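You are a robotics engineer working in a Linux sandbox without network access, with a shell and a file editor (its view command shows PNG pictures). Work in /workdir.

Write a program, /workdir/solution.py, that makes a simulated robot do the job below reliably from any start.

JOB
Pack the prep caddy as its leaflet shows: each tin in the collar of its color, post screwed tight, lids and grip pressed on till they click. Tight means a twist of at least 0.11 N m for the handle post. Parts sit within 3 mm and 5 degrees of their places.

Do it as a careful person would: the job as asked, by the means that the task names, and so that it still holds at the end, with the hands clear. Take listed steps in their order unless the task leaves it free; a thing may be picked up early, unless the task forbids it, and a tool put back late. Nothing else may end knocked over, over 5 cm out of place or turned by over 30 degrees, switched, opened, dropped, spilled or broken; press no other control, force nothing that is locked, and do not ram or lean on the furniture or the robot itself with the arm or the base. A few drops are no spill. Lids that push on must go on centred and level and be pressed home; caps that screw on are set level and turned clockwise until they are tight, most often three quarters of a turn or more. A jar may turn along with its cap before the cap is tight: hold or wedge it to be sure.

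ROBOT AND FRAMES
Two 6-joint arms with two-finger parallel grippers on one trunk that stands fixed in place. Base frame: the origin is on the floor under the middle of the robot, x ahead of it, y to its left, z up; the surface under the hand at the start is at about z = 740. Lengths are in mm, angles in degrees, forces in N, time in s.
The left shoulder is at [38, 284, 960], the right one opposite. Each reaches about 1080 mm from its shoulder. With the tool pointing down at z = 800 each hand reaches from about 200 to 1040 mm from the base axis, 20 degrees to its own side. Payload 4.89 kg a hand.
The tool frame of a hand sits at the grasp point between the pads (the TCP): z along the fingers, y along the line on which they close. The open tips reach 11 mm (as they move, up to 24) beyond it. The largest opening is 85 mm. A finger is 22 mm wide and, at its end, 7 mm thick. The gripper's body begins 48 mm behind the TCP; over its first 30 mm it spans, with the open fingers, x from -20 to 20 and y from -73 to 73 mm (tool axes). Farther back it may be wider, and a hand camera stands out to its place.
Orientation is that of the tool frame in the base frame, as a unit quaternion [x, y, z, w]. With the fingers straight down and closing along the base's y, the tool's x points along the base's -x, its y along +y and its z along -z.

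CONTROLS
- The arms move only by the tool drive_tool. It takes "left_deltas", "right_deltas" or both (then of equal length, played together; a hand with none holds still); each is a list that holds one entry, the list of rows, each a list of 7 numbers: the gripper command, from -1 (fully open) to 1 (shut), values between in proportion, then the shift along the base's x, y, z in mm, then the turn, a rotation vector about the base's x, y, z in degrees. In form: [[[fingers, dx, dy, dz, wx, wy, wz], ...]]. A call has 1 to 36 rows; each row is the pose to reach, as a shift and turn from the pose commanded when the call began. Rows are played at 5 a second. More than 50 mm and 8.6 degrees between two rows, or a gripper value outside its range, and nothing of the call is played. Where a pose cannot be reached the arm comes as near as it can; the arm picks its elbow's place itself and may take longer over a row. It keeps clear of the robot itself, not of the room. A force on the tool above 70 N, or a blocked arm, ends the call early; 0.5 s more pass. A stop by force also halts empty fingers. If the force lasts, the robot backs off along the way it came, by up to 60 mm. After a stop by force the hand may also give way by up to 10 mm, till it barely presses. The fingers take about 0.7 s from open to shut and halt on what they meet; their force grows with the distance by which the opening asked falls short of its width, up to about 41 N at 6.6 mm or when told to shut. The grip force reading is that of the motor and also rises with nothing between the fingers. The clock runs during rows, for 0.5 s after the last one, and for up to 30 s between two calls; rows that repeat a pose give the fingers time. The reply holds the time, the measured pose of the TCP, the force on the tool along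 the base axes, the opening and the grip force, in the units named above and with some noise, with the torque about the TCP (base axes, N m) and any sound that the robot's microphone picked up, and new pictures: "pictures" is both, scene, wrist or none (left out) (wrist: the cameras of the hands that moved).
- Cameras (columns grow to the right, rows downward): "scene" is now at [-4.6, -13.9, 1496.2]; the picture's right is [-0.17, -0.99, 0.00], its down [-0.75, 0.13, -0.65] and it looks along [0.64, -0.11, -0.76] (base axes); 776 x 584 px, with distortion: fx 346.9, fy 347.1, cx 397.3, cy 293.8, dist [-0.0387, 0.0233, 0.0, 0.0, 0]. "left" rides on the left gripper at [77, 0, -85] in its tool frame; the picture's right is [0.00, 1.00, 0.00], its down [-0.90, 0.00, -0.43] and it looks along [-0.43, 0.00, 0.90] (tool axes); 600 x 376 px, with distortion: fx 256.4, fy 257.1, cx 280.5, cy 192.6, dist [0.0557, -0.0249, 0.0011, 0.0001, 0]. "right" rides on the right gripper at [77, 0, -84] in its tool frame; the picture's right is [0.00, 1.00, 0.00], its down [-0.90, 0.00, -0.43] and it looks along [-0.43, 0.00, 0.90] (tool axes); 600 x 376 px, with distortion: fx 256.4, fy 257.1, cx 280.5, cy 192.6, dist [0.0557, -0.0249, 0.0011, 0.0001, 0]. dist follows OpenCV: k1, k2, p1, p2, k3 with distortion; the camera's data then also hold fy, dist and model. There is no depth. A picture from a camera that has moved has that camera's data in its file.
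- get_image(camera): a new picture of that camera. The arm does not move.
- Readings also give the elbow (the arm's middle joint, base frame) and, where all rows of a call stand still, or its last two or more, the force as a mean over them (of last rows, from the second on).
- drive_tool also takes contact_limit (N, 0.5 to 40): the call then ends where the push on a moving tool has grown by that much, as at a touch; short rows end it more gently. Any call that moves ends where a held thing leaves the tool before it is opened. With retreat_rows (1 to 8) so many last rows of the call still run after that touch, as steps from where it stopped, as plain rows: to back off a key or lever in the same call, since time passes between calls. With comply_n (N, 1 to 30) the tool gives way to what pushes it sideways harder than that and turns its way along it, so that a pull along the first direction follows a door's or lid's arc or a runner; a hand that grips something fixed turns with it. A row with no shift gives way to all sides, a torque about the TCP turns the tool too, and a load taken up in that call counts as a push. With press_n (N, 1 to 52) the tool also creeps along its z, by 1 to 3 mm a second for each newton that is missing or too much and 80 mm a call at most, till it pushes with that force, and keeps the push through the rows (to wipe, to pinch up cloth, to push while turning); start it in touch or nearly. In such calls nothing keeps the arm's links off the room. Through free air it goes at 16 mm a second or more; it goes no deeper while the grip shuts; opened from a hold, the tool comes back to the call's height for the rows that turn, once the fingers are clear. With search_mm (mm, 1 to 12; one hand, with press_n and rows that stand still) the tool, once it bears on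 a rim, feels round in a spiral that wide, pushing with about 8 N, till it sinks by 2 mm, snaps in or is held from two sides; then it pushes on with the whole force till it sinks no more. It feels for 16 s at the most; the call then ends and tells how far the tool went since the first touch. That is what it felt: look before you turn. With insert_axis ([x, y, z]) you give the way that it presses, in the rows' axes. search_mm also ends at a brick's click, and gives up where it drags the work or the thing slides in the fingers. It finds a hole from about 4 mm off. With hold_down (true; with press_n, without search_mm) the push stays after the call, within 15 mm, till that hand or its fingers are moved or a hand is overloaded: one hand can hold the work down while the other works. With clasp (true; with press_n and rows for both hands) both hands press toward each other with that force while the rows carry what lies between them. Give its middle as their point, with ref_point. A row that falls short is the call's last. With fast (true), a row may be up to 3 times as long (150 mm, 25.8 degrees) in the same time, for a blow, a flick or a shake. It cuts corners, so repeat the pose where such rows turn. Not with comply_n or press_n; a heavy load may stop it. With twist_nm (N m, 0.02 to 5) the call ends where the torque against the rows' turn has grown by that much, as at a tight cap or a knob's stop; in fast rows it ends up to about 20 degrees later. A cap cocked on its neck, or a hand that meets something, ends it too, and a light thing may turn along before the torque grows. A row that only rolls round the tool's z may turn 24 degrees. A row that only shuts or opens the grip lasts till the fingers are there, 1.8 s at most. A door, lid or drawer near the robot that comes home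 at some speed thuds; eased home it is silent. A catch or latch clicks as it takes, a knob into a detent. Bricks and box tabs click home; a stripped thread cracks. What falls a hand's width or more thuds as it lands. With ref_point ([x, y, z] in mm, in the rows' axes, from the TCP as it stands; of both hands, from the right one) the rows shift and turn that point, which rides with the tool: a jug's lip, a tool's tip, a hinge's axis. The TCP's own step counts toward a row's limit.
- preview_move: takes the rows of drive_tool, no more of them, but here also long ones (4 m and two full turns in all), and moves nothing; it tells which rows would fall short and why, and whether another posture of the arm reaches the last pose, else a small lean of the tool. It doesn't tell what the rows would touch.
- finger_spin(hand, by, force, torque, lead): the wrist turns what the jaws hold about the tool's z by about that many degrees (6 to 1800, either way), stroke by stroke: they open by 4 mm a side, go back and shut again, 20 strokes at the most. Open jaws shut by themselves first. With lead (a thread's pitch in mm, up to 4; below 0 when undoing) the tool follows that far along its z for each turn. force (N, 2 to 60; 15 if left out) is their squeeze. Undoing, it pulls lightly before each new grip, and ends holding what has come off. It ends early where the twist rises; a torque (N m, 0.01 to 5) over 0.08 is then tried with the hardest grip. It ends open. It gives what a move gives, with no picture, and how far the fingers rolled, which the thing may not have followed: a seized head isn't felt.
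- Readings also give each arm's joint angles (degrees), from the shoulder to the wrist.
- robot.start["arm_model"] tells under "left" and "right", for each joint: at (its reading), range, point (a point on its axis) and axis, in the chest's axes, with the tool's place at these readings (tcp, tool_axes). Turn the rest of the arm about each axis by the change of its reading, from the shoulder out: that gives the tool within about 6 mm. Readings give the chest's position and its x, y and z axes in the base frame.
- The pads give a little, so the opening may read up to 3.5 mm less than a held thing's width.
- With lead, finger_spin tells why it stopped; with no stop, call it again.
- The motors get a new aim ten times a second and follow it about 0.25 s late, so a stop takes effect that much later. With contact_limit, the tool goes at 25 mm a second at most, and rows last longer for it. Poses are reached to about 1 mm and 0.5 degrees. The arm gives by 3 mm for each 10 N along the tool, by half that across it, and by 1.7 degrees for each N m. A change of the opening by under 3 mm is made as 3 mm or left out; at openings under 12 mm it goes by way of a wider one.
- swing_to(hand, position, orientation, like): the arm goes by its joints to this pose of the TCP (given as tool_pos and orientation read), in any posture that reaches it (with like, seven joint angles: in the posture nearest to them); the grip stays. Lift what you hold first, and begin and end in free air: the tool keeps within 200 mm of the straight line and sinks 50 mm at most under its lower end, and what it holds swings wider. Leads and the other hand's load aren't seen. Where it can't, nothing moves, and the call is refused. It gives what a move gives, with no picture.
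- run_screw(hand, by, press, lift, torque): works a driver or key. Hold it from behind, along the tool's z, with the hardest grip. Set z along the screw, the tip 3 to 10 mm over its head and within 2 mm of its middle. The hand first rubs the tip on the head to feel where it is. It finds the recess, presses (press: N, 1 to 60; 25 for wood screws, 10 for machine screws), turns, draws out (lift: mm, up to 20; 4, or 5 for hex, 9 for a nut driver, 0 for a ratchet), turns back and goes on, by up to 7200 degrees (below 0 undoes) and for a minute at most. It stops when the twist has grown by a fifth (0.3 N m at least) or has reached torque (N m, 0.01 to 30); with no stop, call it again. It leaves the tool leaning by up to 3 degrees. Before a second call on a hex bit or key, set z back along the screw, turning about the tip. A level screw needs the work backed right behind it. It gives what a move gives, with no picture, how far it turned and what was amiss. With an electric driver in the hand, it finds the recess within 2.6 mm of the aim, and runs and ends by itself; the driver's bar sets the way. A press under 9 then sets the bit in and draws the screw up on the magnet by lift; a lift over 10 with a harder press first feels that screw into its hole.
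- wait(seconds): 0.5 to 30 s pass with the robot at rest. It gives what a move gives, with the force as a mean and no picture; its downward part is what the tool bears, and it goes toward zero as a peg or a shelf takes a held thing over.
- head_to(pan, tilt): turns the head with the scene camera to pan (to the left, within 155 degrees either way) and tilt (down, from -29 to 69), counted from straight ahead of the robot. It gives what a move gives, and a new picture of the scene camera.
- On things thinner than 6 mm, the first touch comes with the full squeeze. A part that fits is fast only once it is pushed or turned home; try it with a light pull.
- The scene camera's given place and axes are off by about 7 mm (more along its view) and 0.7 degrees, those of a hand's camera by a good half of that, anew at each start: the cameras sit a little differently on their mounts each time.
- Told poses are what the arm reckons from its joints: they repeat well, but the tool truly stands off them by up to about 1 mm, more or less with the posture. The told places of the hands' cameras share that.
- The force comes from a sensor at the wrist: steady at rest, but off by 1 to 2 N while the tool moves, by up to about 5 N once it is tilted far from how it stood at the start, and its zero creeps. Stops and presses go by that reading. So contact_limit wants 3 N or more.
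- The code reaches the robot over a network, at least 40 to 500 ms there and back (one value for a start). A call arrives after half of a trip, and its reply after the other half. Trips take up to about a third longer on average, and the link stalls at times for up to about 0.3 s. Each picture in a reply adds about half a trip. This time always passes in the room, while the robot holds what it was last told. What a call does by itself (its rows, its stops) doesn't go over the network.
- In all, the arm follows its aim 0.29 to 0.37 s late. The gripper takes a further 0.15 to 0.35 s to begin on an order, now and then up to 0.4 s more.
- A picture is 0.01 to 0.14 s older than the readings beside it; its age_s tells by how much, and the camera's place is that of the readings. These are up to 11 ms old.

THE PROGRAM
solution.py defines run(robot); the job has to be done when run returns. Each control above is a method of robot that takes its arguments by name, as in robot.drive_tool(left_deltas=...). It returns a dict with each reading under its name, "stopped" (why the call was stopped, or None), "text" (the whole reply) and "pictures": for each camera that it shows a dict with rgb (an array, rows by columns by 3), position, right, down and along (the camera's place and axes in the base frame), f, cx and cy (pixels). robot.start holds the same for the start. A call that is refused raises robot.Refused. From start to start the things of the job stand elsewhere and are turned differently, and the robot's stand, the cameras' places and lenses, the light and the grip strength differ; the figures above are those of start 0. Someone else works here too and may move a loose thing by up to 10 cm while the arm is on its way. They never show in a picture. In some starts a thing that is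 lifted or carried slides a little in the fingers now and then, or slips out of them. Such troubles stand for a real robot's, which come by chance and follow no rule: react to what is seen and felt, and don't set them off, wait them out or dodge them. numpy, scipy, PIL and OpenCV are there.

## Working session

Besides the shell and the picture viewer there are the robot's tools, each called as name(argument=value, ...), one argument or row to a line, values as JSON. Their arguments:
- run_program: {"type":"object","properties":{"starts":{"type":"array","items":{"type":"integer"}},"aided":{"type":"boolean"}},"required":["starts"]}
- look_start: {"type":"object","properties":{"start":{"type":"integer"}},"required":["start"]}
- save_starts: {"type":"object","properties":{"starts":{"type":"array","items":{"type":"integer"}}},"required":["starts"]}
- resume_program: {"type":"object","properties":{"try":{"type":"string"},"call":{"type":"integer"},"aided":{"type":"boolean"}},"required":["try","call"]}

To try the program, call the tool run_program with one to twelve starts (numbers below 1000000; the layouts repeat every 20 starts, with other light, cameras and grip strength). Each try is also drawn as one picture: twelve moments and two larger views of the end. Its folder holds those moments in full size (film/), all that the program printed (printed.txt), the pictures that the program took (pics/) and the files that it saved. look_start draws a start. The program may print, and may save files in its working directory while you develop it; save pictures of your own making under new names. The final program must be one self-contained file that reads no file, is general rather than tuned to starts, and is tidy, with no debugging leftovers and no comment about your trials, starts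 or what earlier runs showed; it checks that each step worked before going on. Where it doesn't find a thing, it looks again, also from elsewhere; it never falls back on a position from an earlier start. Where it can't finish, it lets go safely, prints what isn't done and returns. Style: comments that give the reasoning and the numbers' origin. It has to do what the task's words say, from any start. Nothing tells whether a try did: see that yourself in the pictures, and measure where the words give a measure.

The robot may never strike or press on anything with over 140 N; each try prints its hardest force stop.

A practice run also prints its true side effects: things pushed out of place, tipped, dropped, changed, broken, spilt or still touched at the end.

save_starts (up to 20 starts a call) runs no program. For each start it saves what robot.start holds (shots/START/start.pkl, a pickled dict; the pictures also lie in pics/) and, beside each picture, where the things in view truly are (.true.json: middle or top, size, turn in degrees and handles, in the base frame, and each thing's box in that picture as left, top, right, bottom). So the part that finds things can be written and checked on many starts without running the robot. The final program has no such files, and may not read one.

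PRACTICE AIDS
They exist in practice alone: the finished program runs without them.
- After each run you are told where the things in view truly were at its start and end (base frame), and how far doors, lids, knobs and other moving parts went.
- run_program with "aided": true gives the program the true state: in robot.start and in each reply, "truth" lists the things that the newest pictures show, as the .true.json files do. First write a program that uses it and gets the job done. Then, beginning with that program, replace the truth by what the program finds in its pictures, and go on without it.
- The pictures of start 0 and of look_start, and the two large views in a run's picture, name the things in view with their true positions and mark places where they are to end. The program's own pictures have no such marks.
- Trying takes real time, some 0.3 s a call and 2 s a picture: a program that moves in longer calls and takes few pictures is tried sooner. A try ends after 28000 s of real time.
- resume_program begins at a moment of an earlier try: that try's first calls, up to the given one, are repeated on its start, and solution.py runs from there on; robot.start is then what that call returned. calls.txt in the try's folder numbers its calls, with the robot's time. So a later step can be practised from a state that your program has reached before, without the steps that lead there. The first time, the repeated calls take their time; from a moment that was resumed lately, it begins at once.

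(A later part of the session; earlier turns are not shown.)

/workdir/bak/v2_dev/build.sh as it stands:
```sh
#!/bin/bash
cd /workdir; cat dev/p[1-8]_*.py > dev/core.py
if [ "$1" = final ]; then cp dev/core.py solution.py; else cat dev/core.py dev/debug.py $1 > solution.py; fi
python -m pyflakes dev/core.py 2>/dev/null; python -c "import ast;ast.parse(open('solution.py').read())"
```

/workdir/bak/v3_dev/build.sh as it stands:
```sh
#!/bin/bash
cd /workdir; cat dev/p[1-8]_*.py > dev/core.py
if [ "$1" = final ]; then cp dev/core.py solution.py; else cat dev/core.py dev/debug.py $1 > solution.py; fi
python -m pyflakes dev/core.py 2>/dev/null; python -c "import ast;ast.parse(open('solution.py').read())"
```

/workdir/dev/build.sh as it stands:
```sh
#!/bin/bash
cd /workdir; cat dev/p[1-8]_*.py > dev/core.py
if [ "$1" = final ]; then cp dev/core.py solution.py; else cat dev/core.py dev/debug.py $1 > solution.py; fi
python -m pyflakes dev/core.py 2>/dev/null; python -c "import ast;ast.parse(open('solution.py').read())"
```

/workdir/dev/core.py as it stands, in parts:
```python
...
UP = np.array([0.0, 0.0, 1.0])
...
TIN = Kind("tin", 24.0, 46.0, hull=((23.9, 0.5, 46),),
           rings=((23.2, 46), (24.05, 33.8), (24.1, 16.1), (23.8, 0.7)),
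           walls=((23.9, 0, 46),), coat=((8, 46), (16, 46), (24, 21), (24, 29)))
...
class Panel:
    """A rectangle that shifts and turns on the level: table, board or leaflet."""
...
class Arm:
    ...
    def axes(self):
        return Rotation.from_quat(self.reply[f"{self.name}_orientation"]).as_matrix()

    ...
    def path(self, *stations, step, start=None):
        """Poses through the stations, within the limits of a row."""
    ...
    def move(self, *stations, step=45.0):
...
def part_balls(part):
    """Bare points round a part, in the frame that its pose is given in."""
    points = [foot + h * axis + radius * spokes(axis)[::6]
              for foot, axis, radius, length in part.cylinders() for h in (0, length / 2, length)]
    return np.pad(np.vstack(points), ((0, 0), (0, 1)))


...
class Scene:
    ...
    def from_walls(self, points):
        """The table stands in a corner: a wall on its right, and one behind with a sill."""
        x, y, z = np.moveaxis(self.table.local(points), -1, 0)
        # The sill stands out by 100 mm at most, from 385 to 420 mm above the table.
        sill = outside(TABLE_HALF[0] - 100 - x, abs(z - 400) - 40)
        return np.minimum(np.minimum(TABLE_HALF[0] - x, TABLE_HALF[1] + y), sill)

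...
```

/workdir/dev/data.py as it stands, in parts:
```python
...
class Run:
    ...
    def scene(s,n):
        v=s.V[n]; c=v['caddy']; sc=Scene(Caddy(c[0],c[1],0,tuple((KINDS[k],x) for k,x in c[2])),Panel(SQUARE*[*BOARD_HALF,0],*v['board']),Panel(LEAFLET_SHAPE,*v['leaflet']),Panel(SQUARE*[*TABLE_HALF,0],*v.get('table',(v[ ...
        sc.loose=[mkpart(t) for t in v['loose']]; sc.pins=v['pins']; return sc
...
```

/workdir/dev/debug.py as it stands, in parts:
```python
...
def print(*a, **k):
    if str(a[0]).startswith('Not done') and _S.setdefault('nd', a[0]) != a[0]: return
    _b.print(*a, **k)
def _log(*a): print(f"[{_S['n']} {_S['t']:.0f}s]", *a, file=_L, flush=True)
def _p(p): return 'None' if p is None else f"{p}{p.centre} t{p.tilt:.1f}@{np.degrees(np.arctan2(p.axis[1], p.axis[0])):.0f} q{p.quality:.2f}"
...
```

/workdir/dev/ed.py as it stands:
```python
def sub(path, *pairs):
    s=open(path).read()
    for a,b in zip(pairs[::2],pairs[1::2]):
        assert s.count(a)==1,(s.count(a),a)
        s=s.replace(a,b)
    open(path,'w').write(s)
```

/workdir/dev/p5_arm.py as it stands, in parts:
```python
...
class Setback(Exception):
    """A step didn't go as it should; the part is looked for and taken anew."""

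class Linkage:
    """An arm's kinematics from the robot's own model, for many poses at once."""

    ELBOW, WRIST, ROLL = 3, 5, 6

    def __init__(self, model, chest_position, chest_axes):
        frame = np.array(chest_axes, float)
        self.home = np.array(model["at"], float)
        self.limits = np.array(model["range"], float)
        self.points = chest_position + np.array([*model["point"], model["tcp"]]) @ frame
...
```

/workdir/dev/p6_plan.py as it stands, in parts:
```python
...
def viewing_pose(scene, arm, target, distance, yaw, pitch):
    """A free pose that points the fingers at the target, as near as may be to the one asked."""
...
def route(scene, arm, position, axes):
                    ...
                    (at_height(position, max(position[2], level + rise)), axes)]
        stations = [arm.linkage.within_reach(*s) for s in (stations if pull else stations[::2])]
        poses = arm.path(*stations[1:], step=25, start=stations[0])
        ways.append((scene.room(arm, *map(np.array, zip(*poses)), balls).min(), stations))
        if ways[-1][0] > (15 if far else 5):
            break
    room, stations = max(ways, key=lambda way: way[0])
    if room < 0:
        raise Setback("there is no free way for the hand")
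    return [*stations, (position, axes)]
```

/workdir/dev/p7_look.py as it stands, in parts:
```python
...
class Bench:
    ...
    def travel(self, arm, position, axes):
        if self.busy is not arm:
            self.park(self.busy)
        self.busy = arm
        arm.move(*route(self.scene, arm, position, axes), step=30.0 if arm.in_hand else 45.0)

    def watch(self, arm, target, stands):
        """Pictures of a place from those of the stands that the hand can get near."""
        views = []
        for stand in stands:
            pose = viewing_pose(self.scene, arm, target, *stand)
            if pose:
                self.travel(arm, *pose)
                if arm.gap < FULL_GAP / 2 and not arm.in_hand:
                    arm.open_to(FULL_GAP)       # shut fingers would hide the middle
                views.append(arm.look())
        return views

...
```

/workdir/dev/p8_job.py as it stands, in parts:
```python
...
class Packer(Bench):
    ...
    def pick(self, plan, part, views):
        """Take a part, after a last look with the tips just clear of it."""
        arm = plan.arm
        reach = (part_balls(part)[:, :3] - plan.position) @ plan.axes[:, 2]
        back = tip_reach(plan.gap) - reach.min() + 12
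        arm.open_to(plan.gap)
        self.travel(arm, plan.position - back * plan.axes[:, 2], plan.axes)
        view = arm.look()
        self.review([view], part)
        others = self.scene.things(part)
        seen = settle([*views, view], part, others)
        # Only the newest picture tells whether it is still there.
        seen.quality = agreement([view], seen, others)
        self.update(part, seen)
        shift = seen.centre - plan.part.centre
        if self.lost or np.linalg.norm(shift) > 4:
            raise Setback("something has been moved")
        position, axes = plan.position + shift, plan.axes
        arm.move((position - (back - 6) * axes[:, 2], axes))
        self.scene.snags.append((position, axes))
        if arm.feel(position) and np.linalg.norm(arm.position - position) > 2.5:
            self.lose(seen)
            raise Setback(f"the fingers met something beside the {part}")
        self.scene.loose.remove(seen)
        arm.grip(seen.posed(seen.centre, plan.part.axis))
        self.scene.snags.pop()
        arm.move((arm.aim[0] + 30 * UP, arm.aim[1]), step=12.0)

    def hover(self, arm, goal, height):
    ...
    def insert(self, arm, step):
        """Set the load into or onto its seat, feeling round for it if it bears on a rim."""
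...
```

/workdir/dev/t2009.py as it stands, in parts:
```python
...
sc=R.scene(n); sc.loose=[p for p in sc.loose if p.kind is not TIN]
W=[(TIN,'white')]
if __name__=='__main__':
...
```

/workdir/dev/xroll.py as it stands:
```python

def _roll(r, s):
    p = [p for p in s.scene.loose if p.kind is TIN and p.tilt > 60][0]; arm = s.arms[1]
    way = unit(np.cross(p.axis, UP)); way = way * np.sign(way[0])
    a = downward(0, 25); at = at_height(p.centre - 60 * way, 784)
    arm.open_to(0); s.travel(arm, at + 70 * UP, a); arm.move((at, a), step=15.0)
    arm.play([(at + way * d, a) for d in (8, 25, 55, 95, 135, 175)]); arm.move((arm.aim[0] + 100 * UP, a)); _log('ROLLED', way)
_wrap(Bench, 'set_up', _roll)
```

```bash
cd /workdir && cat > /tmp/e.py <<'E'
import sys; sys.path.insert(0,'dev')
from ed import sub
sub('dev/p8_job.py',
"""        arm.move((arm.aim[0] + 30 * UP, arm.aim[1]), step=12.0)
""",
"""        # Straight up frees a part from a pin or a collar, but not from a wall.
        at_wall = self.scene.from_walls(part_balls(seen)[:, :3]).min() < 20
        arm.move((arm.aim[0] + (-60 * axes[:, 2] if at_wall else 30 * UP), arm.aim[1]), step=12.0)
""")
sub('dev/debug.py',
"""    _b.print(*a, **k)
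""",
"""    if not k and _S.get('said') == a[0]: return
    if not k: _S['said'] = a[0]
    _b.print(*a, **k)
""")
E
python /tmp/e.py; grep "gripped" runs/026_start72/log.txt | sed -n 5,7p; dev/build.sh dev/xroll.py
```

```text
[156 394s]   gripped [1069.5  424.5  776.3] lean30 yaw-1 gap 46.0 force 40.0 in hand [ 0.4 -0.  14.1] [-0.  1. -0.]
[178 456s]   gripped [1069.4  424.8  776. ] lean30 yaw-1 gap 46.0 force 40.3 in hand [-0.1 -0.  14. ] [0. 1. 0.]
[200 520s]   gripped [1069.8  424.4  775.7] lean30 yaw-0 gap 46.0 force 41.1 in hand [ 0.  -0.  13.6] [-0.  1. -0.]
```

run_program(
  starts=[72,92],
  aided=true,
)

```text
start 72: the program ran to its end; ended at 1135 s after 425 calls; force stops 0; side effects: none; picture: runs/027_start72/film.png
truly, at the start (base frame, mm): tin of diced onion middle [881.0, 266.0, 769.0], turned 47.0 degrees; tin of diced poblano middle [814.0, 188.0, 775.0], turned -178.0 degrees; tin of diced chile middle [723.0, 245.0, 775.0], turned -90.0 degrees; tin of white beans middle [828.0, 425.0, 763.0], turned -180.0 degrees; tin of minced garlic middle [700.0, 165.0, 775.0], turned -45.0 degrees; window lid middle [638.0, -165.0, 758.0], turned -90.0 degrees; window lid middle [580.0, -240.0, 757.0], turned -23.0 degrees; window lid middle [843.0, -263.0, 758.0], turned 58.0 degrees; window lid middle [686.0, -339.0, 758.0], turned -13.0 degrees; window lid middle [838.0, -343.0, 758.0], turned 2.0 degrees; handle post middle [808.0, -155.0, 806.0], turned -90.0 degrees; ball grip middle [717.0, -152.0, 769.0], turned 61.0 degrees; prep caddy middle [723.0, 5.0, 767.0], turned -90.0 degrees; bamboo prep board middle [723.0, 5.0, 752.0], turned -90.0 degrees
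truly, at the end (base frame, mm): tin of diced onion middle [657.0, 5.0, 791.0], turned 75.0 degrees; tin of diced poblano middle [703.0, -58.0, 791.0], turned -178.0 degrees; tin of diced chile middle [777.0, -34.0, 791.0], turned -85.0 degrees; tin of white beans middle [777.0, 44.0, 791.0], turned 144.0 degrees; tin of minced garlic middle [702.0, 67.0, 791.0], turned -37.0 degrees; window lid middle [703.0, -58.0, 811.0], turned -90.0 degrees; window lid middle [777.0, -34.0, 811.0], turned -21.0 degrees; window lid middle [777.0, 44.0, 811.0], turned 58.0 degrees; window lid middle [657.0, 5.0, 811.0], turned -2.0 degrees; window lid middle [702.0, 67.0, 811.0], turned 1.0 degrees; handle post middle [723.0, 5.0, 823.0], turned -84.0 degrees; ball grip middle [723.0, 5.0, 884.0], turned -6.0 degrees
Setback: the red tin is no longer where it was.
Setback: something has been moved.
Setback: it slipped out of the fingers.
The caddy is packed.

start 92: the program ran to its end; ended at 892 s after 361 calls; force stops 0; side effects: none; picture: runs/027_start92/film.png
truly, at the start (base frame, mm): tin of diced onion middle [881.0, 266.0, 769.0], turned 47.0 degrees; tin of diced poblano middle [814.0, 188.0, 775.0], turned -178.0 degrees; tin of diced chile middle [723.0, 245.0, 775.0], turned -90.0 degrees; tin of white beans middle [828.0, 425.0, 763.0], turned -180.0 degrees; tin of minced garlic middle [700.0, 165.0, 775.0], turned -45.0 degrees; window lid middle [638.0, -165.0, 758.0], turned -90.0 degrees; window lid middle [580.0, -240.0, 757.0], turned -23.0 degrees; window lid middle [843.0, -263.0, 758.0], turned 58.0 degrees; window lid middle [686.0, -339.0, 758.0], turned -13.0 degrees; window lid middle [838.0, -343.0, 758.0], turned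 2.0 degrees; handle post middle [808.0, -155.0, 806.0], turned -90.0 degrees; ball grip middle [717.0, -152.0, 769.0], turned 61.0 degrees; prep caddy middle [723.0, 5.0, 767.0], turned -90.0 degrees; bamboo prep board middle [723.0, 5.0, 752.0], turned -90.0 degrees
truly, at the end (base frame, mm): tin of diced onion middle [657.0, 4.0, 791.0], turned 75.0 degrees; tin of diced poblano middle [703.0, -58.0, 791.0], turned -178.0 degrees; tin of diced chile middle [777.0, -34.0, 791.0], turned -90.0 degrees; tin of white beans middle [776.0, 44.0, 791.0], turned 161.0 degrees; tin of minced garlic middle [703.0, 67.0, 791.0], turned -46.0 degrees; window lid middle [703.0, -58.0, 811.0], turned -90.0 degrees; window lid middle [777.0, -34.0, 811.0], turned -22.0 degrees; window lid middle [776.0, 44.0, 811.0], turned 58.0 degrees; window lid middle [657.0, 4.0, 811.0], turned -14.0 degrees; window lid middle [703.0, 67.0, 811.0], turned 2.0 degrees; handle post middle [723.0, 5.0, 823.0], turned -83.0 degrees; ball grip middle [723.0, 5.0, 884.0], turned 61.0 degrees
Setback: something has been moved.
The caddy is packed.
```

```bash
cd /workdir && cp bak/v3_final_solution.py solution.py; for d in runs/027_*; do echo == $d; grep -E "ROLLED|SETBACK|LOSE|found|RESTAGE|Error|END|DRAG|load white" $d/log.txt | grep -v "found 0 of 0\|found 12" | cut -c1-170 | uniq | head -22; done
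```

```text
== runs/027_start72
[57 154s] ROLLED [ 1.  0. -0.]
[79 198s]   LOSE red tin[724.2 244.6 775. ] t0.0@-11 q0.70
[79 198s]   SETBACK the red tin is no longer where it was ['advance', 'carry', 'pick', 'update']
[87 218s] found 1 of 1 in 3 red tin[626.4 254.1 775. ] t0.0@-64 q0.76
[125 304s]   LOSE white tin[829.4 424.7 763.9] t90.0@90 q0.51
[128 311s]   SETBACK something has been moved ['attempt', 'advance', 'carry', 'pick']
[136 332s] found 2 of 1 in 3 white tin[1068.3  412.6  773.1] t42.9@-170 q0.28; white tin[934.8 247.3 782.9] t110.8@179 q0.03
[142 348s] found 1 of 1 in 3 white tin[1077.1  423.6  763.9] t90.0@90 q0.46
[168 418s]   plan left lean30 yaw0 gap 70.0 cost 86 RESTAGE white tin[802.3 302.9 775.9] t90.0@120 q0.50 
[177 450s]   load white tin[802.2 302.3 801.4] t89.7@120 q0.62 slid [ 0.5 -0.5 -0.7] 0.2 gap 46.0
[196 505s]   load white tin[778.7  42.8 816.9] t0.4@-21 q0.67 slid [-0.4 -0.5 -0.8] 0.5 gap 47.1
[214 542s]   SETBACK it slipped out of the fingers ['travel', 'move', 'play', 'take']
[223 563s] found 1 of 1 in 3 lid[ 686.7 -332.3  758. ] t0.0@-45 q0.60
[386 1028s]   SETBACK it slipped out of the fingers ['travel', 'move', 'play', 'take']
[395 1047s] found 1 of 1 in 3 grip[610.7 -83.3 768.9] t71.1@172 q0.60
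[425 1135s] END cpu 133 pics 113
== runs/027_start92
[58 145s] ROLLED [ 1.  0. -0.]
[113 254s]   LOSE white tin[826.3 425.  763.9] t90.0@90 q0.44
[116 261s]   SETBACK something has been moved ['attempt', 'advance', 'carry', 'pick']
[124 281s] found 1 of 1 in 3 white tin[1070.4  423.6  763.9] t90.0@90 q0.50
[150 344s]   plan left lean30 yaw0 gap 70.0 cost 79 RESTAGE white tin[801.3 303.4 775.9] t90.0@120 q0.43 
[159 374s]   load white tin[801.  303.6 802. ] t89.8@120 q0.60 slid [ 0.4 -0.1 -0.8] 0.1 gap 46.0
[178 426s]   load white tin[775.9  46.1 817.9] t0.6@94 q0.67 slid [-0.8  0.4 -1.4] 0.5 gap 47.2
[361 892s] END cpu 96 pics 93
```

```bash
cd /workdir; sed 's/(8, 25, 55, 95, 135, 175)/(8, 25, 55, 95, 140, 185, 230, 275, 320)/' dev/xroll.py > dev/xgone.py; dev/build.sh dev/xgone.py; (timeout 500 python dev/tfall.py grip,post 2>&1 | tail -22 | cut -c1-150) & (timeout 500 python dev/t2009.py | grep -v spot | cut -c1-200; timeout 400 python dev/tplan.py 0 2>&1 | cut -c1-110 | tail -10); wait
```

```text
[575.06 -39.85 739.99] [783.34  20.93 740.  ]
(223, 225, 227) ['white tin[957.4 264.3 769.2] t29.1@-4 q0.18', 'white tin[561.3  37.1 782.2] t26.0@91 q0.07']
(273, 276, 278) ['white tin[963.  263.7 763. ] t0.0@-71 q0.16']
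(280, 282) ['white tin[948.1 252.7 783.3] t66.4@134 q0.15']
(285, 288, 290) []
(246, 248, 250, 252, 254, 256, 260, 262, 264, 266, 268, 270) []
0 12.9 
2 24.7 white tin(T88) via l:l18y-1 g70 c65[ 80. 300.   8.] l:l52y120 g70 c61
4 12.9 
6 13.2 
8 12.7 
10 12.6 
12 16.0 white tin(T92) l:l54y90 g70 c61
14 13.1 
16 13.0 
18 12.4 
```

run_program(
  starts=[89],
  aided=true,
)

```text
start 89: the program ran to its end; ended at 659 s after 265 calls; force stops 0; side effects: pc beans on the floor; picture: runs/028_start89/film.png
truly, at the start (base frame, mm): tin of diced onion middle [502.0, 274.0, 775.0], turned -180.0 degrees; tin of diced poblano middle [716.0, 157.0, 775.0], turned 36.0 degrees; tin of diced chile middle [633.0, 347.0, 769.0], turned 134.0 degrees; tin of white beans middle [813.0, 315.0, 764.0], turned -96.0 degrees; tin of minced garlic middle [553.0, 125.0, 775.0], turned -90.0 degrees; window lid middle [492.0, -397.0, 756.0], turned 102.0 degrees; window lid middle [499.0, -261.0, 758.0], turned 145.0 degrees; window lid middle [623.0, -280.0, 758.0], turned -90.0 degrees; window lid middle [618.0, -370.0, 758.0], turned -90.0 degrees; window lid middle [707.0, -388.0, 758.0], turned -139.0 degrees; handle post middle [708.0, -205.0, 806.0], turned -90.0 degrees; ball grip middle [713.0, -270.0, 769.0], turned -90.0 degrees; prep caddy middle [623.0, -45.0, 767.0], turned -90.0 degrees; bamboo prep board middle [623.0, -45.0, 752.0], turned -90.0 degrees; caddy leaflet middle [877.0, 18.0, 873.0], turned -92.0 degrees
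truly, at the end (base frame, mm): tin of diced onion middle [556.0, -45.0, 791.0], turned -180.0 degrees; tin of diced poblano middle [603.0, -107.0, 791.0], turned 42.0 degrees; tin of diced chile middle [676.0, -83.0, 791.0], turned 133.0 degrees; tin of minced garlic middle [603.0, 18.0, 791.0], turned -90.0 degrees; window lid middle [492.0, -397.0, 756.0], turned 102.0 degrees; window lid middle [499.0, -261.0, 758.0], turned 145.0 degrees; window lid middle [623.0, -280.0, 758.0], turned -90.0 degrees; window lid middle [618.0, -370.0, 758.0], turned -90.0 degrees; window lid middle [707.0, -388.0, 758.0], turned -139.0 degrees; handle post middle [708.0, -205.0, 806.0], turned -90.0 degrees; ball grip middle [713.0, -270.0, 769.0], turned -90.0 degrees
Setback: the white tin is no longer where it was.
Setback: a tin is nowhere to be seen.
Setback: there is no free way for the hand.
Not done: the tin of the white collar.
```

```bash
cd /workdir && dev/build.sh final; for d in runs/028_*; do echo == $d; grep -E "ROLLED|SETBACK|LOSE|found|RESTAGE|Error|END|DRAG|load white" $d/log.txt | grep -v "found 0 of\|found 12" | cut -c1-100 | uniq | head -50; done
```

```text
== runs/028_start89
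[59 148s] ROLLED [ 0.1  1.  -0. ]
[134 308s]   LOSE white tin[811.5 314.7 763.9] t90.0@-6 q0.47
[134 308s]   SETBACK the white tin is no longer where it was ['advance', 'carry', 'inspect', 'update
[149 348s] found 3 of 1 in 1 white tin[ 296.1 -731.9  772.8] t47.7@76 q0.11; white tin[ 378.9 -644.9
[182 413s]   SETBACK a tin is nowhere to be seen ['pack', 'attempt', 'advance', 'choose']
[190 436s] found 1 of 1 in 3 white tin[925.7 542.2 771.2] t115.3@57 q0.08
[197 459s] found 2 of 1 in 3 white tin[ 522.7 -149.9  785.1] t44.2@-67 q0.05; white tin[542.8 -84.9 
[203 489s] found 3 of 1 in 1 white tin[ 297.  -731.6  772.3] t52.8@70 q0.13; white tin[ 378.8 -644.8
[205 497s] found 1 of 1 in 1 white tin[ 801.8 -651.8  770.3] t20.7@179 q0.09
[234 550s]   SETBACK a tin is nowhere to be seen ['pack', 'attempt', 'advance', 'choose']
[242 574s] found 2 of 1 in 3 white tin[925.4 542.4 771.1] t115.7@57 q0.08; white tin[848.3 263.5 770
[249 597s] found 2 of 1 in 3 white tin[ 520.4 -160.6  782.7] t117.3@-105 q0.07; white tin[538.7 -88.
[255 628s] found 3 of 1 in 1 white tin[ 297.8 -728.3  772.9] t55.8@71 q0.15; white tin[ 333.3 -646.5
[255 628s]   SETBACK there is no free way for the hand ['gather', 'watch', 'travel', 'route']
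[256 633s]   SETBACK there is no free way for the hand ['look_round', 'watch', 'travel', 'route']
[260 646s]   SETBACK there is no free way for the hand ['look_round', 'watch', 'travel', 'route']
[263 652s]   SETBACK there is no free way for the hand ['look_round', 'watch', 'travel', 'route']
[265 659s] END cpu 127 pics 99
```

```bash
cd /workdir && cat > /tmp/e.py <<'E'
import sys; sys.path.insert(0,'dev')
from ed import sub
sub('dev/p5_arm.py',
'''class Linkage:
''',
'''class NoWay(Setback):
    """The hand can't get to a pose, and hasn't set out for it."""


class Linkage:
''')
sub('dev/p6_plan.py',
'''        raise Setback("there is no free way for the hand")
''',
'''        raise NoWay("there is no free way for the hand")
''')
sub('dev/p7_look.py',
'''        for stand in stands:
            pose = viewing_pose(self.scene, arm, target, *stand)
            if pose:
                self.travel(arm, *pose)
''',
'''        for pose in filter(None, (viewing_pose(self.scene, arm, target, *s) for s in stands)):
            with suppress(NoWay):
                self.travel(arm, *pose)
''')
sub('dev/t2009.py',"W=[(TIN,'white')]","W=[(TIN,'white')]; sc.table=Panel(sc.table.shape,sc.board.centre-[25.8,4.9,12])")
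E
python /tmp/e.py && dev/build.sh final; (timeout 560 python -u dev/tfall.py post > /tmp/fp.txt 2>&1) & (python dev/t2009.py | grep -v spot | cut -c1-130; timeout 500 python -u dev/tfall.py grip > /tmp/fg.txt 2>&1); wait; cut -c1-140 /tmp/fp.txt /tmp/fg.txt | tail -24
```

```text
[595.53 -52.15 740.  ] [783.34  20.93 740.  ]
(223, 225, 227) ['white tin[957.4 264.3 769.2] t29.1@-4 q0.18', 'white tin[561.3  37.1 782.2] t26.0@91 q0.07']
(273, 276, 278) ['white tin[963.  263.7 763. ] t0.0@-71 q0.16']
(280, 282) ['white tin[974.4 263.8 763.9] t90.0@90 q0.34', 'white tin[948.1 252.7 783.3] t66.4@134 q0.15']
(285, 288, 290) []
(246, 248, 250, 252, 254, 256, 260, 262, 264, 266, 268, 270) []
OK  013_start43 [303, 305, 307] inspect [406. -94. 757.] 71 -> grip[405.8 -93.3 756.3] t71.1@118 q0.60 9.2s
OK  013_start43 [319, 321, 323] look_round [433. 222. 757.] 72 -> grip[431.5 221.2 757.5] t71.1@26 q0.46 5.8s
OK  013_start43 [342, 344, 346] gather [433. 222. 757.] 72 -> grip[433.8 220.7 756.1] t72.6@27 q0.52 8.1s
OK  015_start56 [78, 80, 82] look_round [798. -28. 785.] 180 -> grip[799.  -27.9 785.5] t180.0@-86 q0.54 13.0s
OK  015_start56 [84, 86, 88] inspect [798. -28. 785.] 180 -> grip[798.4 -28.4 785.5] t180.0@-3 q0.52 13.6s
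OK  015_start56 [100, 102, 104] look_round [ 722. -135.  769.] 72 -> grip[ 721.8 -135.5  768.7] t74.3@-150 q0.66 5.2s
OK  015_start56 [106, 108, 110] inspect [ 722. -135.  769.] 72 -> grip[ 722.  -135.3  768.6] t73.4@-149 q0.66 8.3s
OK  015_start56 [144, 146, 148] look_round [ 698. -130.  769.] 71 -> grip[ 699.4 -130.   769.2] t71.6@144 q0.67 8.7s
OK  015_start56 [150, 152, 154] inspect [ 698. -130.  769.] 71 -> grip[ 697.7 -129.9  768.7] t69.6@144 q0.65 4.8s
BAD 016_start46 [489, 491, 493] look_round [649. -66. 787.] 101 -> grip[646.9 -64.1 788.2] t46.9@-71 q0.34 17.9s
OK  016_start46 [495, 497, 499] gather [649. -66. 787.] 101 -> grip[647.5 -66.  786.8] t99.4@39 q0.37 15.7s
OK  016_start46 [631, 633, 635] inspect [649. -66. 787.] 101 -> grip[647.7 -65.8 787. ] t98.8@38 q0.37 17.7s
BAD 016_start53 [503, 505, 507] look_round [633. -25. 789.] 62 -> grip[666.6  21.2 830.4] t65.2@79 q0.07 19.3s
BAD 016_start53 [721, 723, 725] gather [633. -25. 789.] 62 -> grip[665.9  -2.1 836. ] t18.3@177 q0.16 18.0s
BAD 016_start55 [582, 584, 586] look_round [699. -14. 787.] 101 -> grip[661.   22.4 836.4] t134.0@-126 q0.07 19.8s
BAD 016_start58 [617, 619, 621] look_round [748. -65. 789.] 47 -> grip[821.3 -21.4 830.5] t71.6@135 q0.07 19.4s
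BAD 016_start58 [750, 752, 754] gather [748. -65. 789.] 47 -> grip[710.7 -21.5 835.9] t21.8@92 q0.17 18.0s
BAD 016_start58 [756, 758, 760] inspect [748. -65. 789.] 47 -> grip[818.8 -20.  831.2] t63.7@149 q0.07 20.1s
BAD 018_start48 [332, 334, 336] look_round [684. -24. 787.] 86 -> grip[713.  -21.2 833.5] t65.0@-80 q0.10 19.0s
OK  018_start48 [409, 411, 413] inspect [684. -24. 787.] 87 -> grip[683.7 -24.1 787. ] t90.0@101 q0.40 18.8s
OK  018_start48 [446, 448, 450] inspect [ 476. -104.  757.] 71 -> grip[ 475.8 -104.1  756.8] t70.8@100 q0.62 3.5s
OK  027_start72 [391, 393, 395] look_round [610. -84. 769.] 71 -> grip[610.7 -83.3 768.9] t71.1@172 q0.60 14.5s
OK  027_start72 [397, 399, 401] inspect [610. -84. 769.] 71 -> grip[610.3 -83.3 768.7] t72.7@173 q0.64 15.3s
29 37
```

```bash
cd /workdir && tail -1 /tmp/fp.txt; grep BAD /tmp/fp.txt | cut -c1-140; dev/build.sh final && cmp solution.py dev/core.py && cp solution.py bak/v4_final_solution.py && awk 'length>100' solution.py; grep -n -i -E "trial|start [0-9]|debug|earlier run|practice|truth|open\(" solution.py
```

```text
OK  015_start56 [6, 8, 10] look_round [789.   8. 783.] 86 -> post[789.2   7.6 781.6] t85.6@106 q0.54 66.7s
BAD 014_start56 [333, 335, 337] look_round [789.   8. 783.] 86 -> post[786.4   6.7 779.2] t90.0@109 q0.40 85.8s
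BAD 014_start56 [339, 341, 343] inspect [789.   8. 783.] 86 -> post[786.9   6.9 779.2] t90.0@108 q0.39 69.0s
```

run_program(
  starts=[3000,3001,3002,3003,3004,3005,3006,3007,3008,3009],
)

```text
start 3000: the program ran to its end; ended at 899 s after 329 calls; force stops 0; side effects: none; picture: runs/029_start3000/film.png
truly, at the start (base frame, mm): tin of diced onion middle [542.0, 223.0, 775.0], turned 20.0 degrees; tin of diced poblano middle [649.0, 117.0, 775.0], turned 137.0 degrees; tin of diced chile middle [623.0, 195.0, 775.0], turned -90.0 degrees; tin of white beans middle [756.0, 285.0, 775.0], turned -37.0 degrees; tin of minced garlic middle [553.0, 125.0, 775.0], turned -90.0 degrees; window lid middle [468.0, -233.0, 754.0], turned 174.0 degrees; window lid middle [475.0, -369.0, 755.0], turned -16.0 degrees; window lid middle [623.0, -280.0, 758.0], turned -90.0 degrees; window lid middle [558.0, -428.0, 754.0], turned 82.0 degrees; window lid middle [671.0, -365.0, 758.0], turned -34.0 degrees; handle post middle [708.0, -205.0, 806.0], turned -90.0 degrees; ball grip middle [713.0, -270.0, 769.0], turned -90.0 degrees; prep caddy middle [623.0, -45.0, 767.0], turned -90.0 degrees; bamboo prep board middle [623.0, -45.0, 752.0], turned -90.0 degrees; caddy leaflet middle [883.0, -30.0, 873.0], turned -90.0 degrees
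truly, at the end (base frame, mm): tin of diced onion middle [557.0, -44.0, 791.0], turned 20.0 degrees; tin of diced poblano middle [604.0, -107.0, 791.0], turned 137.0 degrees; tin of diced chile middle [677.0, -83.0, 791.0], turned -90.0 degrees; tin of white beans middle [677.0, -5.0, 791.0], turned -38.0 degrees; tin of minced garlic middle [603.0, 19.0, 791.0], turned -91.0 degrees; window lid middle [677.0, -83.0, 811.0], turned 175.0 degrees; window lid middle [603.0, 19.0, 811.0], turned -14.0 degrees; window lid middle [557.0, -44.0, 811.0], turned -90.0 degrees; window lid middle [677.0, -5.0, 811.0], turned 36.0 degrees; window lid middle [604.0, -107.0, 811.0], turned -34.0 degrees; handle post middle [623.0, -44.0, 823.0], turned -84.0 degrees; ball grip middle [623.0, -44.0, 884.0], turned -90.0 degrees
Setback: the yellow tin is no longer where it was.
The caddy is packed.

start 3001: the program ran to its end; ended at 761 s after 315 calls; force stops 0; side effects: none; picture: runs/029_start3001/film.png
truly, at the start (base frame, mm): tin of diced onion middle [616.0, 255.0, 775.0], turned -105.0 degrees; tin of diced poblano middle [813.0, 235.0, 775.0], turned 9.0 degrees; tin of diced chile middle [674.0, 362.0, 775.0], turned -20.0 degrees; tin of white beans middle [772.0, 350.0, 775.0], turned 144.0 degrees; tin of minced garlic middle [653.0, 175.0, 775.0], turned -90.0 degrees; window lid middle [638.0, -165.0, 758.0], turned -90.0 degrees; window lid middle [638.0, -250.0, 758.0], turned -90.0 degrees; window lid middle [605.0, -349.0, 758.0], turned -116.0 degrees; window lid middle [762.0, -307.0, 758.0], turned -136.0 degrees; window lid middle [856.0, -355.0, 755.0], turned -41.0 degrees; handle post middle [808.0, -155.0,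 806.0], turned -90.0 degrees; ball grip middle [795.0, -214.0, 769.0], turned 47.0 degrees; prep caddy middle [723.0, 5.0, 767.0], turned -90.0 degrees; bamboo prep board middle [723.0, 5.0, 752.0], turned -90.0 degrees
truly, at the end (base frame, mm): tin of diced onion middle [657.0, 5.0, 791.0], turned -104.0 degrees; tin of diced poblano middle [702.0, -58.0, 791.0], turned 10.0 degrees; tin of diced chile middle [776.0, -34.0, 791.0], turned -20.0 degrees; tin of white beans middle [777.0, 44.0, 791.0], turned 144.0 degrees; tin of minced garlic middle [703.0, 68.0, 791.0], turned -90.0 degrees; window lid middle [776.0, -34.0, 811.0], turned -90.0 degrees; window lid middle [777.0, 44.0, 811.0], turned -90.0 degrees; window lid middle [702.0, -58.0, 811.0], turned -116.0 degrees; window lid middle [657.0, 5.0, 811.0], turned -136.0 degrees; window lid middle [703.0, 68.0, 811.0], turned -36.0 degrees; handle post middle [723.0, 5.0, 823.0], turned -84.0 degrees; ball grip middle [723.0, 5.0, 884.0], turned 46.0 degrees
The caddy is packed.

start 3002: the program ran to its end; ended at 885 s after 355 calls; force stops 0; side effects: none; picture: runs/029_start3002/film.png
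truly, at the start (base frame, mm): tin of diced onion middle [831.0, 242.0, 775.0], turned 124.0 degrees; tin of diced poblano middle [864.0, 95.0, 775.0], turned 89.0 degrees; tin of diced chile middle [754.0, 215.0, 775.0], turned 97.0 degrees; tin of white beans middle [964.0, 184.0, 763.0], turned -81.0 degrees; tin of minced garlic middle [703.0, 75.0, 775.0], turned -90.0 degrees; window lid middle [626.0, -264.0, 756.0], turned 69.0 degrees; window lid middle [750.0, -336.0, 758.0], turned -164.0 degrees; window lid middle [658.0, -437.0, 758.0], turned -78.0 degrees; window lid middle [896.0, -468.0, 754.0], turned 147.0 degrees; window lid middle [886.0, -370.0, 758.0], turned 40.0 degrees; handle post middle [858.0, -255.0, 806.0], turned -90.0 degrees; ball grip middle [776.0, -264.0, 769.0], turned -68.0 degrees; prep caddy middle [773.0, -95.0, 767.0], turned -90.0 degrees; bamboo prep board middle [773.0, -95.0, 752.0], turned -90.0 degrees
truly, at the end (base frame, mm): tin of diced onion middle [708.0, -95.0, 791.0], turned 124.0 degrees; tin of diced poblano middle [754.0, -158.0, 791.0], turned 88.0 degrees; tin of diced chile middle [827.0, -134.0, 791.0], turned 97.0 degrees; tin of white beans middle [827.0, -57.0, 791.0], turned 128.0 degrees; tin of minced garlic middle [753.0, -32.0, 791.0], turned -90.0 degrees; window lid middle [827.0, -57.0, 811.0], turned 70.0 degrees; window lid middle [827.0, -134.0, 811.0], turned -159.0 degrees; window lid middle [754.0, -158.0, 811.0], turned -78.0 degrees; window lid middle [753.0, -32.0, 811.0], turned 176.0 degrees; window lid middle [708.0, -95.0, 811.0], turned 40.0 degrees; handle post middle [773.0, -95.0, 823.0], turned -83.0 degrees; ball grip middle [773.0, -95.0, 884.0], turned -68.0 degrees
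Setback: the lid is no longer where it was.
The caddy is packed.

start 3003: the program ran to its end; ended at 883 s after 331 calls; force stops 0; side effects: none; picture: runs/029_start3003/film.png
truly, at the start (base frame, mm): tin of diced onion middle [576.0, 347.0, 769.0], turned -89.0 degrees; tin of diced poblano middle [690.0, 146.0, 775.0], turned -77.0 degrees; tin of diced chile middle [687.0, 344.0, 769.0], turned -24.0 degrees; tin of white beans middle [720.0, 222.0, 775.0], turned 31.0 degrees; tin of minced garlic middle [569.0, 159.0, 775.0], turned -73.0 degrees; window lid middle [521.0, -200.0, 758.0], turned -178.0 degrees; window lid middle [489.0, -377.0, 758.0], turned -92.0 degrees; window lid middle [774.0, -361.0, 754.0], turned -63.0 degrees; window lid middle [630.0, -303.0, 758.0], turned 118.0 degrees; window lid middle [692.0, -383.0, 758.0], turned -176.0 degrees; handle post middle [708.0, -205.0, 806.0], turned -90.0 degrees; ball grip middle [653.0, -202.0, 769.0], turned 34.0 degrees; prep caddy middle [623.0, -45.0, 767.0], turned -90.0 degrees; bamboo prep board middle [623.0, -45.0, 752.0], turned -90.0 degrees; caddy leaflet middle [881.0, -88.0, 873.0], turned -91.0 degrees
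truly, at the end (base frame, mm): tin of diced onion middle [557.0, -44.0, 791.0], turned -68.0 degrees; tin of diced poblano middle [603.0, -107.0, 791.0], turned -77.0 degrees; tin of diced chile middle [677.0, -83.0, 791.0], turned -25.0 degrees; tin of white beans middle [677.0, -6.0, 791.0], turned 31.0 degrees; tin of minced garlic middle [603.0, 19.0, 791.0], turned -73.0 degrees; window lid middle [557.0, -44.0, 811.0], turned 179.0 degrees; window lid middle [603.0, 19.0, 811.0], turned -92.0 degrees; window lid middle [677.0, -83.0, 811.0], turned -62.0 degrees; window lid middle [677.0, -6.0, 811.0], turned 119.0 degrees; window lid middle [603.0, -107.0, 811.0], turned -176.0 degrees; handle post middle [623.0, -45.0, 823.0], turned -83.0 degrees; ball grip middle [623.0, -45.0, 884.0], turned 34.0 degrees
Setback: the lid is no longer where it was.
The caddy is packed.

start 3004: the program ran to its end; ended at 811 s after 308 calls; force stops 0; side effects: none; picture: runs/029_start3004/film.png
truly, at the start (base frame, mm): tin of diced onion middle [636.0, 396.0, 775.0], turned 63.0 degrees; tin of diced poblano middle [848.0, 225.0, 775.0], turned -90.0 degrees; tin of diced chile middle [773.0, 295.0, 775.0], turned -90.0 degrees; tin of white beans middle [933.0, 369.0, 769.0], turned -146.0 degrees; tin of minced garlic middle [703.0, 225.0, 775.0], turned -90.0 degrees; window lid middle [701.0, -166.0, 758.0], turned 90.0 degrees; window lid middle [688.0, -270.0, 758.0], turned 55.0 degrees; window lid middle [773.0, -180.0, 758.0], turned -90.0 degrees; window lid middle [782.0, -278.0, 758.0], turned 25.0 degrees; window lid middle [885.0, -299.0, 758.0], turned -9.0 degrees; handle post middle [858.0, -105.0, 806.0], turned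 -90.0 degrees; ball grip middle [863.0, -170.0, 769.0], turned -90.0 degrees; prep caddy middle [773.0, 55.0, 767.0], turned -90.0 degrees; bamboo prep board middle [773.0, 55.0, 752.0], turned -90.0 degrees; caddy leaflet middle [1024.0, 45.0, 873.0], turned -90.0 degrees
truly, at the end (base frame, mm): tin of diced onion middle [707.0, 56.0, 791.0], turned 63.0 degrees; tin of diced poblano middle [753.0, -7.0, 791.0], turned -90.0 degrees; tin of diced chile middle [826.0, 16.0, 791.0], turned -90.0 degrees; tin of white beans middle [826.0, 94.0, 791.0], turned -148.0 degrees; tin of minced garlic middle [753.0, 119.0, 791.0], turned -90.0 degrees; window lid middle [826.0, 94.0, 811.0], turned 90.0 degrees; window lid middle [753.0, -7.0, 811.0], turned 55.0 degrees; window lid middle [753.0, 119.0, 811.0], turned -90.0 degrees; window lid middle [707.0, 56.0, 811.0], turned 25.0 degrees; window lid middle [826.0, 16.0, 811.0], turned -8.0 degrees; handle post middle [773.0, 55.0, 823.0], turned -82.0 degrees; ball grip middle [773.0, 55.0, 884.0], turned -90.0 degrees
The caddy is packed.

start 3005: the program ran to its end; ended at 886 s after 331 calls; force stops 0; side effects: none; picture: runs/029_start3005/film.png
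truly, at the start (base frame, mm): tin of diced onion middle [604.0, 309.0, 775.0], turned -82.0 degrees; tin of diced poblano middle [656.0, 178.0, 775.0], turned -89.0 degrees; tin of diced chile middle [435.0, 229.0, 763.0], turned 88.0 degrees; tin of white beans middle [717.0, 275.0, 775.0], turned 36.0 degrees; tin of minced garlic middle [570.0, 200.0, 775.0], turned 160.0 degrees; window lid middle [630.0, -323.0, 758.0], turned -56.0 degrees; window lid middle [514.0, -238.0, 758.0], turned -14.0 degrees; window lid middle [705.0, -227.0, 758.0], turned -138.0 degrees; window lid middle [521.0, -343.0, 758.0], turned -76.0 degrees; window lid middle [708.0, -305.0, 758.0], turned -90.0 degrees; handle post middle [708.0, -155.0, 806.0], turned -90.0 degrees; ball grip middle [575.0, -162.0, 769.0], turned -153.0 degrees; prep caddy middle [623.0, 5.0, 767.0], turned -90.0 degrees; bamboo prep board middle [623.0, 5.0, 752.0], turned -90.0 degrees
truly, at the end (base frame, mm): tin of diced onion middle [558.0, 5.0, 791.0], turned -81.0 degrees; tin of diced poblano middle [604.0, -58.0, 791.0], turned -88.0 degrees; tin of diced chile middle [678.0, -34.0, 791.0], turned -111.0 degrees; tin of white beans middle [677.0, 44.0, 791.0], turned 37.0 degrees; tin of minced garlic middle [604.0, 69.0, 791.0], turned 160.0 degrees; window lid middle [678.0, -34.0, 811.0], turned -56.0 degrees; window lid middle [558.0, 5.0, 811.0], turned -13.0 degrees; window lid middle [677.0, 44.0, 811.0], turned -138.0 degrees; window lid middle [604.0, -58.0, 811.0], turned -76.0 degrees; window lid middle [604.0, 69.0, 811.0], turned -90.0 degrees; handle post middle [624.0, 5.0, 823.0], turned -90.0 degrees; ball grip middle [624.0, 5.0, 884.0], turned -153.0 degrees
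The caddy is packed.

start 3006: the program ran to its end; ended at 792 s after 325 calls; force stops 0; side effects: none; picture: runs/029_start3006/film.png
truly, at the start (base frame, mm): tin of diced onion middle [516.0, 216.0, 770.0], turned -35.0 degrees; tin of diced poblano middle [776.0, 142.0, 775.0], turned -93.0 degrees; tin of diced chile middle [673.0, 195.0, 775.0], turned -90.0 degrees; tin of white beans middle [775.0, 307.0, 775.0], turned -77.0 degrees; tin of minced garlic middle [603.0, 125.0, 775.0], turned -90.0 degrees; window lid middle [588.0, -215.0, 758.0], turned -90.0 degrees; window lid middle [527.0, -325.0, 756.0], turned 113.0 degrees; window lid middle [673.0, -280.0, 758.0], turned -90.0 degrees; window lid middle [650.0, -397.0, 758.0], turned -136.0 degrees; window lid middle [734.0, -401.0, 758.0], turned -170.0 degrees; handle post middle [758.0, -205.0, 806.0], turned -90.0 degrees; ball grip middle [735.0, -254.0, 769.0], turned -174.0 degrees; prep caddy middle [673.0, -45.0, 767.0], turned -90.0 degrees; bamboo prep board middle [673.0, -45.0, 752.0], turned -90.0 degrees; caddy leaflet middle [930.0, -27.0, 873.0], turned -89.0 degrees
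truly, at the end (base frame, mm): tin of diced onion middle [608.0, -45.0, 791.0], turned -33.0 degrees; tin of diced poblano middle [653.0, -108.0, 791.0], turned -93.0 degrees; tin of diced chile middle [727.0, -84.0, 791.0], turned -91.0 degrees; tin of white beans middle [728.0, -6.0, 791.0], turned -77.0 degrees; tin of minced garlic middle [653.0, 18.0, 791.0], turned -90.0 degrees; window lid middle [608.0, -45.0, 811.0], turned -90.0 degrees; window lid middle [728.0, -6.0, 811.0], turned 114.0 degrees; window lid middle [653.0, 18.0, 811.0], turned -90.0 degrees; window lid middle [653.0, -108.0, 811.0], turned -136.0 degrees; window lid middle [727.0, -84.0, 811.0], turned -170.0 degrees; handle post middle [673.0, -45.0, 823.0], turned -83.0 degrees; ball grip middle [673.0, -45.0, 884.0], turned -175.0 degrees
Setback: the red tin is no longer where it was.
The caddy is packed.

start 3007: the program ran to its end; ended at 845 s after 331 calls; force stops 0; side effects: none; picture: runs/029_start3007/film.png
truly, at the start (base frame, mm): tin of diced onion middle [437.0, 267.0, 764.0], turned -91.0 degrees; tin of diced poblano middle [698.0, 175.0, 775.0], turned -90.0 degrees; tin of diced chile middle [623.0, 245.0, 775.0], turned -90.0 degrees; tin of white beans middle [730.0, 315.0, 775.0], turned -94.0 degrees; tin of minced garlic middle [553.0, 175.0, 775.0], turned -90.0 degrees; window lid middle [585.0, -314.0, 758.0], turned -18.0 degrees; window lid middle [501.0, -303.0, 758.0], turned -25.0 degrees; window lid middle [623.0, -230.0, 758.0], turned -90.0 degrees; window lid middle [665.0, -348.0, 758.0], turned -98.0 degrees; window lid middle [751.0, -327.0, 758.0], turned 176.0 degrees; handle post middle [708.0, -155.0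, 806.0], turned -90.0 degrees; ball grip middle [713.0, -220.0, 769.0], turned -90.0 degrees; prep caddy middle [623.0, 5.0, 767.0], turned -90.0 degrees; bamboo prep board middle [623.0, 5.0, 752.0], turned -90.0 degrees; caddy leaflet middle [868.0, 5.0, 873.0], turned -90.0 degrees
truly, at the end (base frame, mm): tin of diced onion middle [558.0, 6.0, 791.0], turned -19.0 degrees; tin of diced poblano middle [604.0, -57.0, 791.0], turned -90.0 degrees; tin of diced chile middle [678.0, -34.0, 791.0], turned -90.0 degrees; tin of white beans middle [677.0, 45.0, 791.0], turned -94.0 degrees; tin of minced garlic middle [603.0, 69.0, 791.0], turned -75.0 degrees; window lid middle [677.0, 45.0, 811.0], turned -18.0 degrees; window lid middle [603.0, 69.0, 811.0], turned -24.0 degrees; window lid middle [558.0, 6.0, 811.0], turned -90.0 degrees; window lid middle [678.0, -34.0, 811.0], turned -98.0 degrees; window lid middle [604.0, -57.0, 811.0], turned 177.0 degrees; handle post middle [624.0, 5.0, 823.0], turned -84.0 degrees; ball grip middle [624.0, 5.0, 884.0], turned -90.0 degrees
The caddy is packed.

start 3008: the program ran to its end; ended at 756 s after 312 calls; force stops 0; side effects: none; picture: runs/029_start3008/film.png
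truly, at the start (base frame, mm): tin of diced onion middle [572.0, 321.0, 775.0], turned 28.0 degrees; tin of diced poblano middle [748.0, 175.0, 775.0], turned -90.0 degrees; tin of diced chile middle [546.0, 235.0, 775.0], turned 168.0 degrees; tin of white beans middle [795.0, 330.0, 775.0], turned 30.0 degrees; tin of minced garlic middle [634.0, 171.0, 775.0], turned 44.0 degrees; window lid middle [588.0, -165.0, 758.0], turned -90.0 degrees; window lid middle [548.0, -245.0, 758.0], turned -2.0 degrees; window lid middle [521.0, -170.0, 754.0], turned -95.0 degrees; window lid middle [626.0, -358.0, 758.0], turned 26.0 degrees; window lid middle [784.0, -310.0, 758.0], turned -63.0 degrees; handle post middle [758.0, -155.0, 806.0], turned -90.0 degrees; ball grip middle [689.0, -210.0, 769.0], turned -109.0 degrees; prep caddy middle [673.0, 5.0, 767.0], turned -90.0 degrees; bamboo prep board middle [673.0, 5.0, 752.0], turned -90.0 degrees; caddy leaflet middle [928.0, -2.0, 873.0], turned -88.0 degrees
truly, at the end (base frame, mm): tin of diced onion middle [607.0, 6.0, 791.0], turned 27.0 degrees; tin of diced poblano middle [653.0, -57.0, 791.0], turned -96.0 degrees; tin of diced chile middle [727.0, -34.0, 791.0], turned 168.0 degrees; tin of white beans middle [727.0, 44.0, 791.0], turned 29.0 degrees; tin of minced garlic middle [653.0, 69.0, 791.0], turned 44.0 degrees; window lid middle [727.0, 44.0, 811.0], turned -90.0 degrees; window lid middle [727.0, -34.0, 811.0], turned -2.0 degrees; window lid middle [653.0, 69.0, 811.0], turned -95.0 degrees; window lid middle [653.0, -57.0, 811.0], turned 26.0 degrees; window lid middle [607.0, 6.0, 811.0], turned -63.0 degrees; handle post middle [673.0, 5.0, 823.0], turned -83.0 degrees; ball grip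 middle [673.0, 5.0, 884.0], turned -113.0 degrees
The caddy is packed.

start 3009: the program ran to its end; ended at 915 s after 344 calls; force stops 0; side effects: none; picture: runs/029_start3009/film.png
truly, at the start (base frame, mm): tin of diced onion middle [502.0, 274.0, 775.0], turned -180.0 degrees; tin of diced poblano middle [716.0, 157.0, 775.0], turned 36.0 degrees; tin of diced chile middle [633.0, 346.0, 769.0], turned 134.0 degrees; tin of white beans middle [813.0, 314.0, 764.0], turned -96.0 degrees; tin of minced garlic middle [553.0, 125.0, 775.0], turned -90.0 degrees; window lid middle [492.0, -397.0, 756.0], turned 102.0 degrees; window lid middle [499.0, -261.0, 758.0], turned 145.0 degrees; window lid middle [623.0, -280.0, 758.0], turned -90.0 degrees; window lid middle [618.0, -370.0, 758.0], turned -90.0 degrees; window lid middle [707.0, -388.0, 758.0], turned -139.0 degrees; handle post middle [708.0, -205.0, 806.0], turned -90.0 degrees; ball grip middle [713.0, -270.0, 769.0], turned -90.0 degrees; prep caddy middle [623.0, -45.0, 767.0], turned -90.0 degrees; bamboo prep board middle [623.0, -45.0, 752.0], turned -90.0 degrees; caddy leaflet middle [877.0, 18.0, 873.0], turned -92.0 degrees
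truly, at the end (base frame, mm): tin of diced onion middle [557.0, -45.0, 791.0], turned 180.0 degrees; tin of diced poblano middle [603.0, -107.0, 791.0], turned 36.0 degrees; tin of diced chile middle [677.0, -83.0, 791.0], turned 132.0 degrees; tin of white beans middle [677.0, -6.0, 791.0], turned -135.0 degrees; tin of minced garlic middle [603.0, 18.0, 791.0], turned -90.0 degrees; window lid middle [603.0, 18.0, 811.0], turned 100.0 degrees; window lid middle [557.0, -45.0, 811.0], turned 145.0 degrees; window lid middle [603.0, -107.0, 811.0], turned -90.0 degrees; window lid middle [677.0, -83.0, 811.0], turned -90.0 degrees; window lid middle [677.0, -6.0, 811.0], turned -132.0 degrees; handle post middle [623.0, -45.0, 823.0], turned -89.0 degrees; ball grip middle [623.0, -45.0, 884.0], turned -90.0 degrees
Setback: there is no room for the hand.
The caddy is packed.
```

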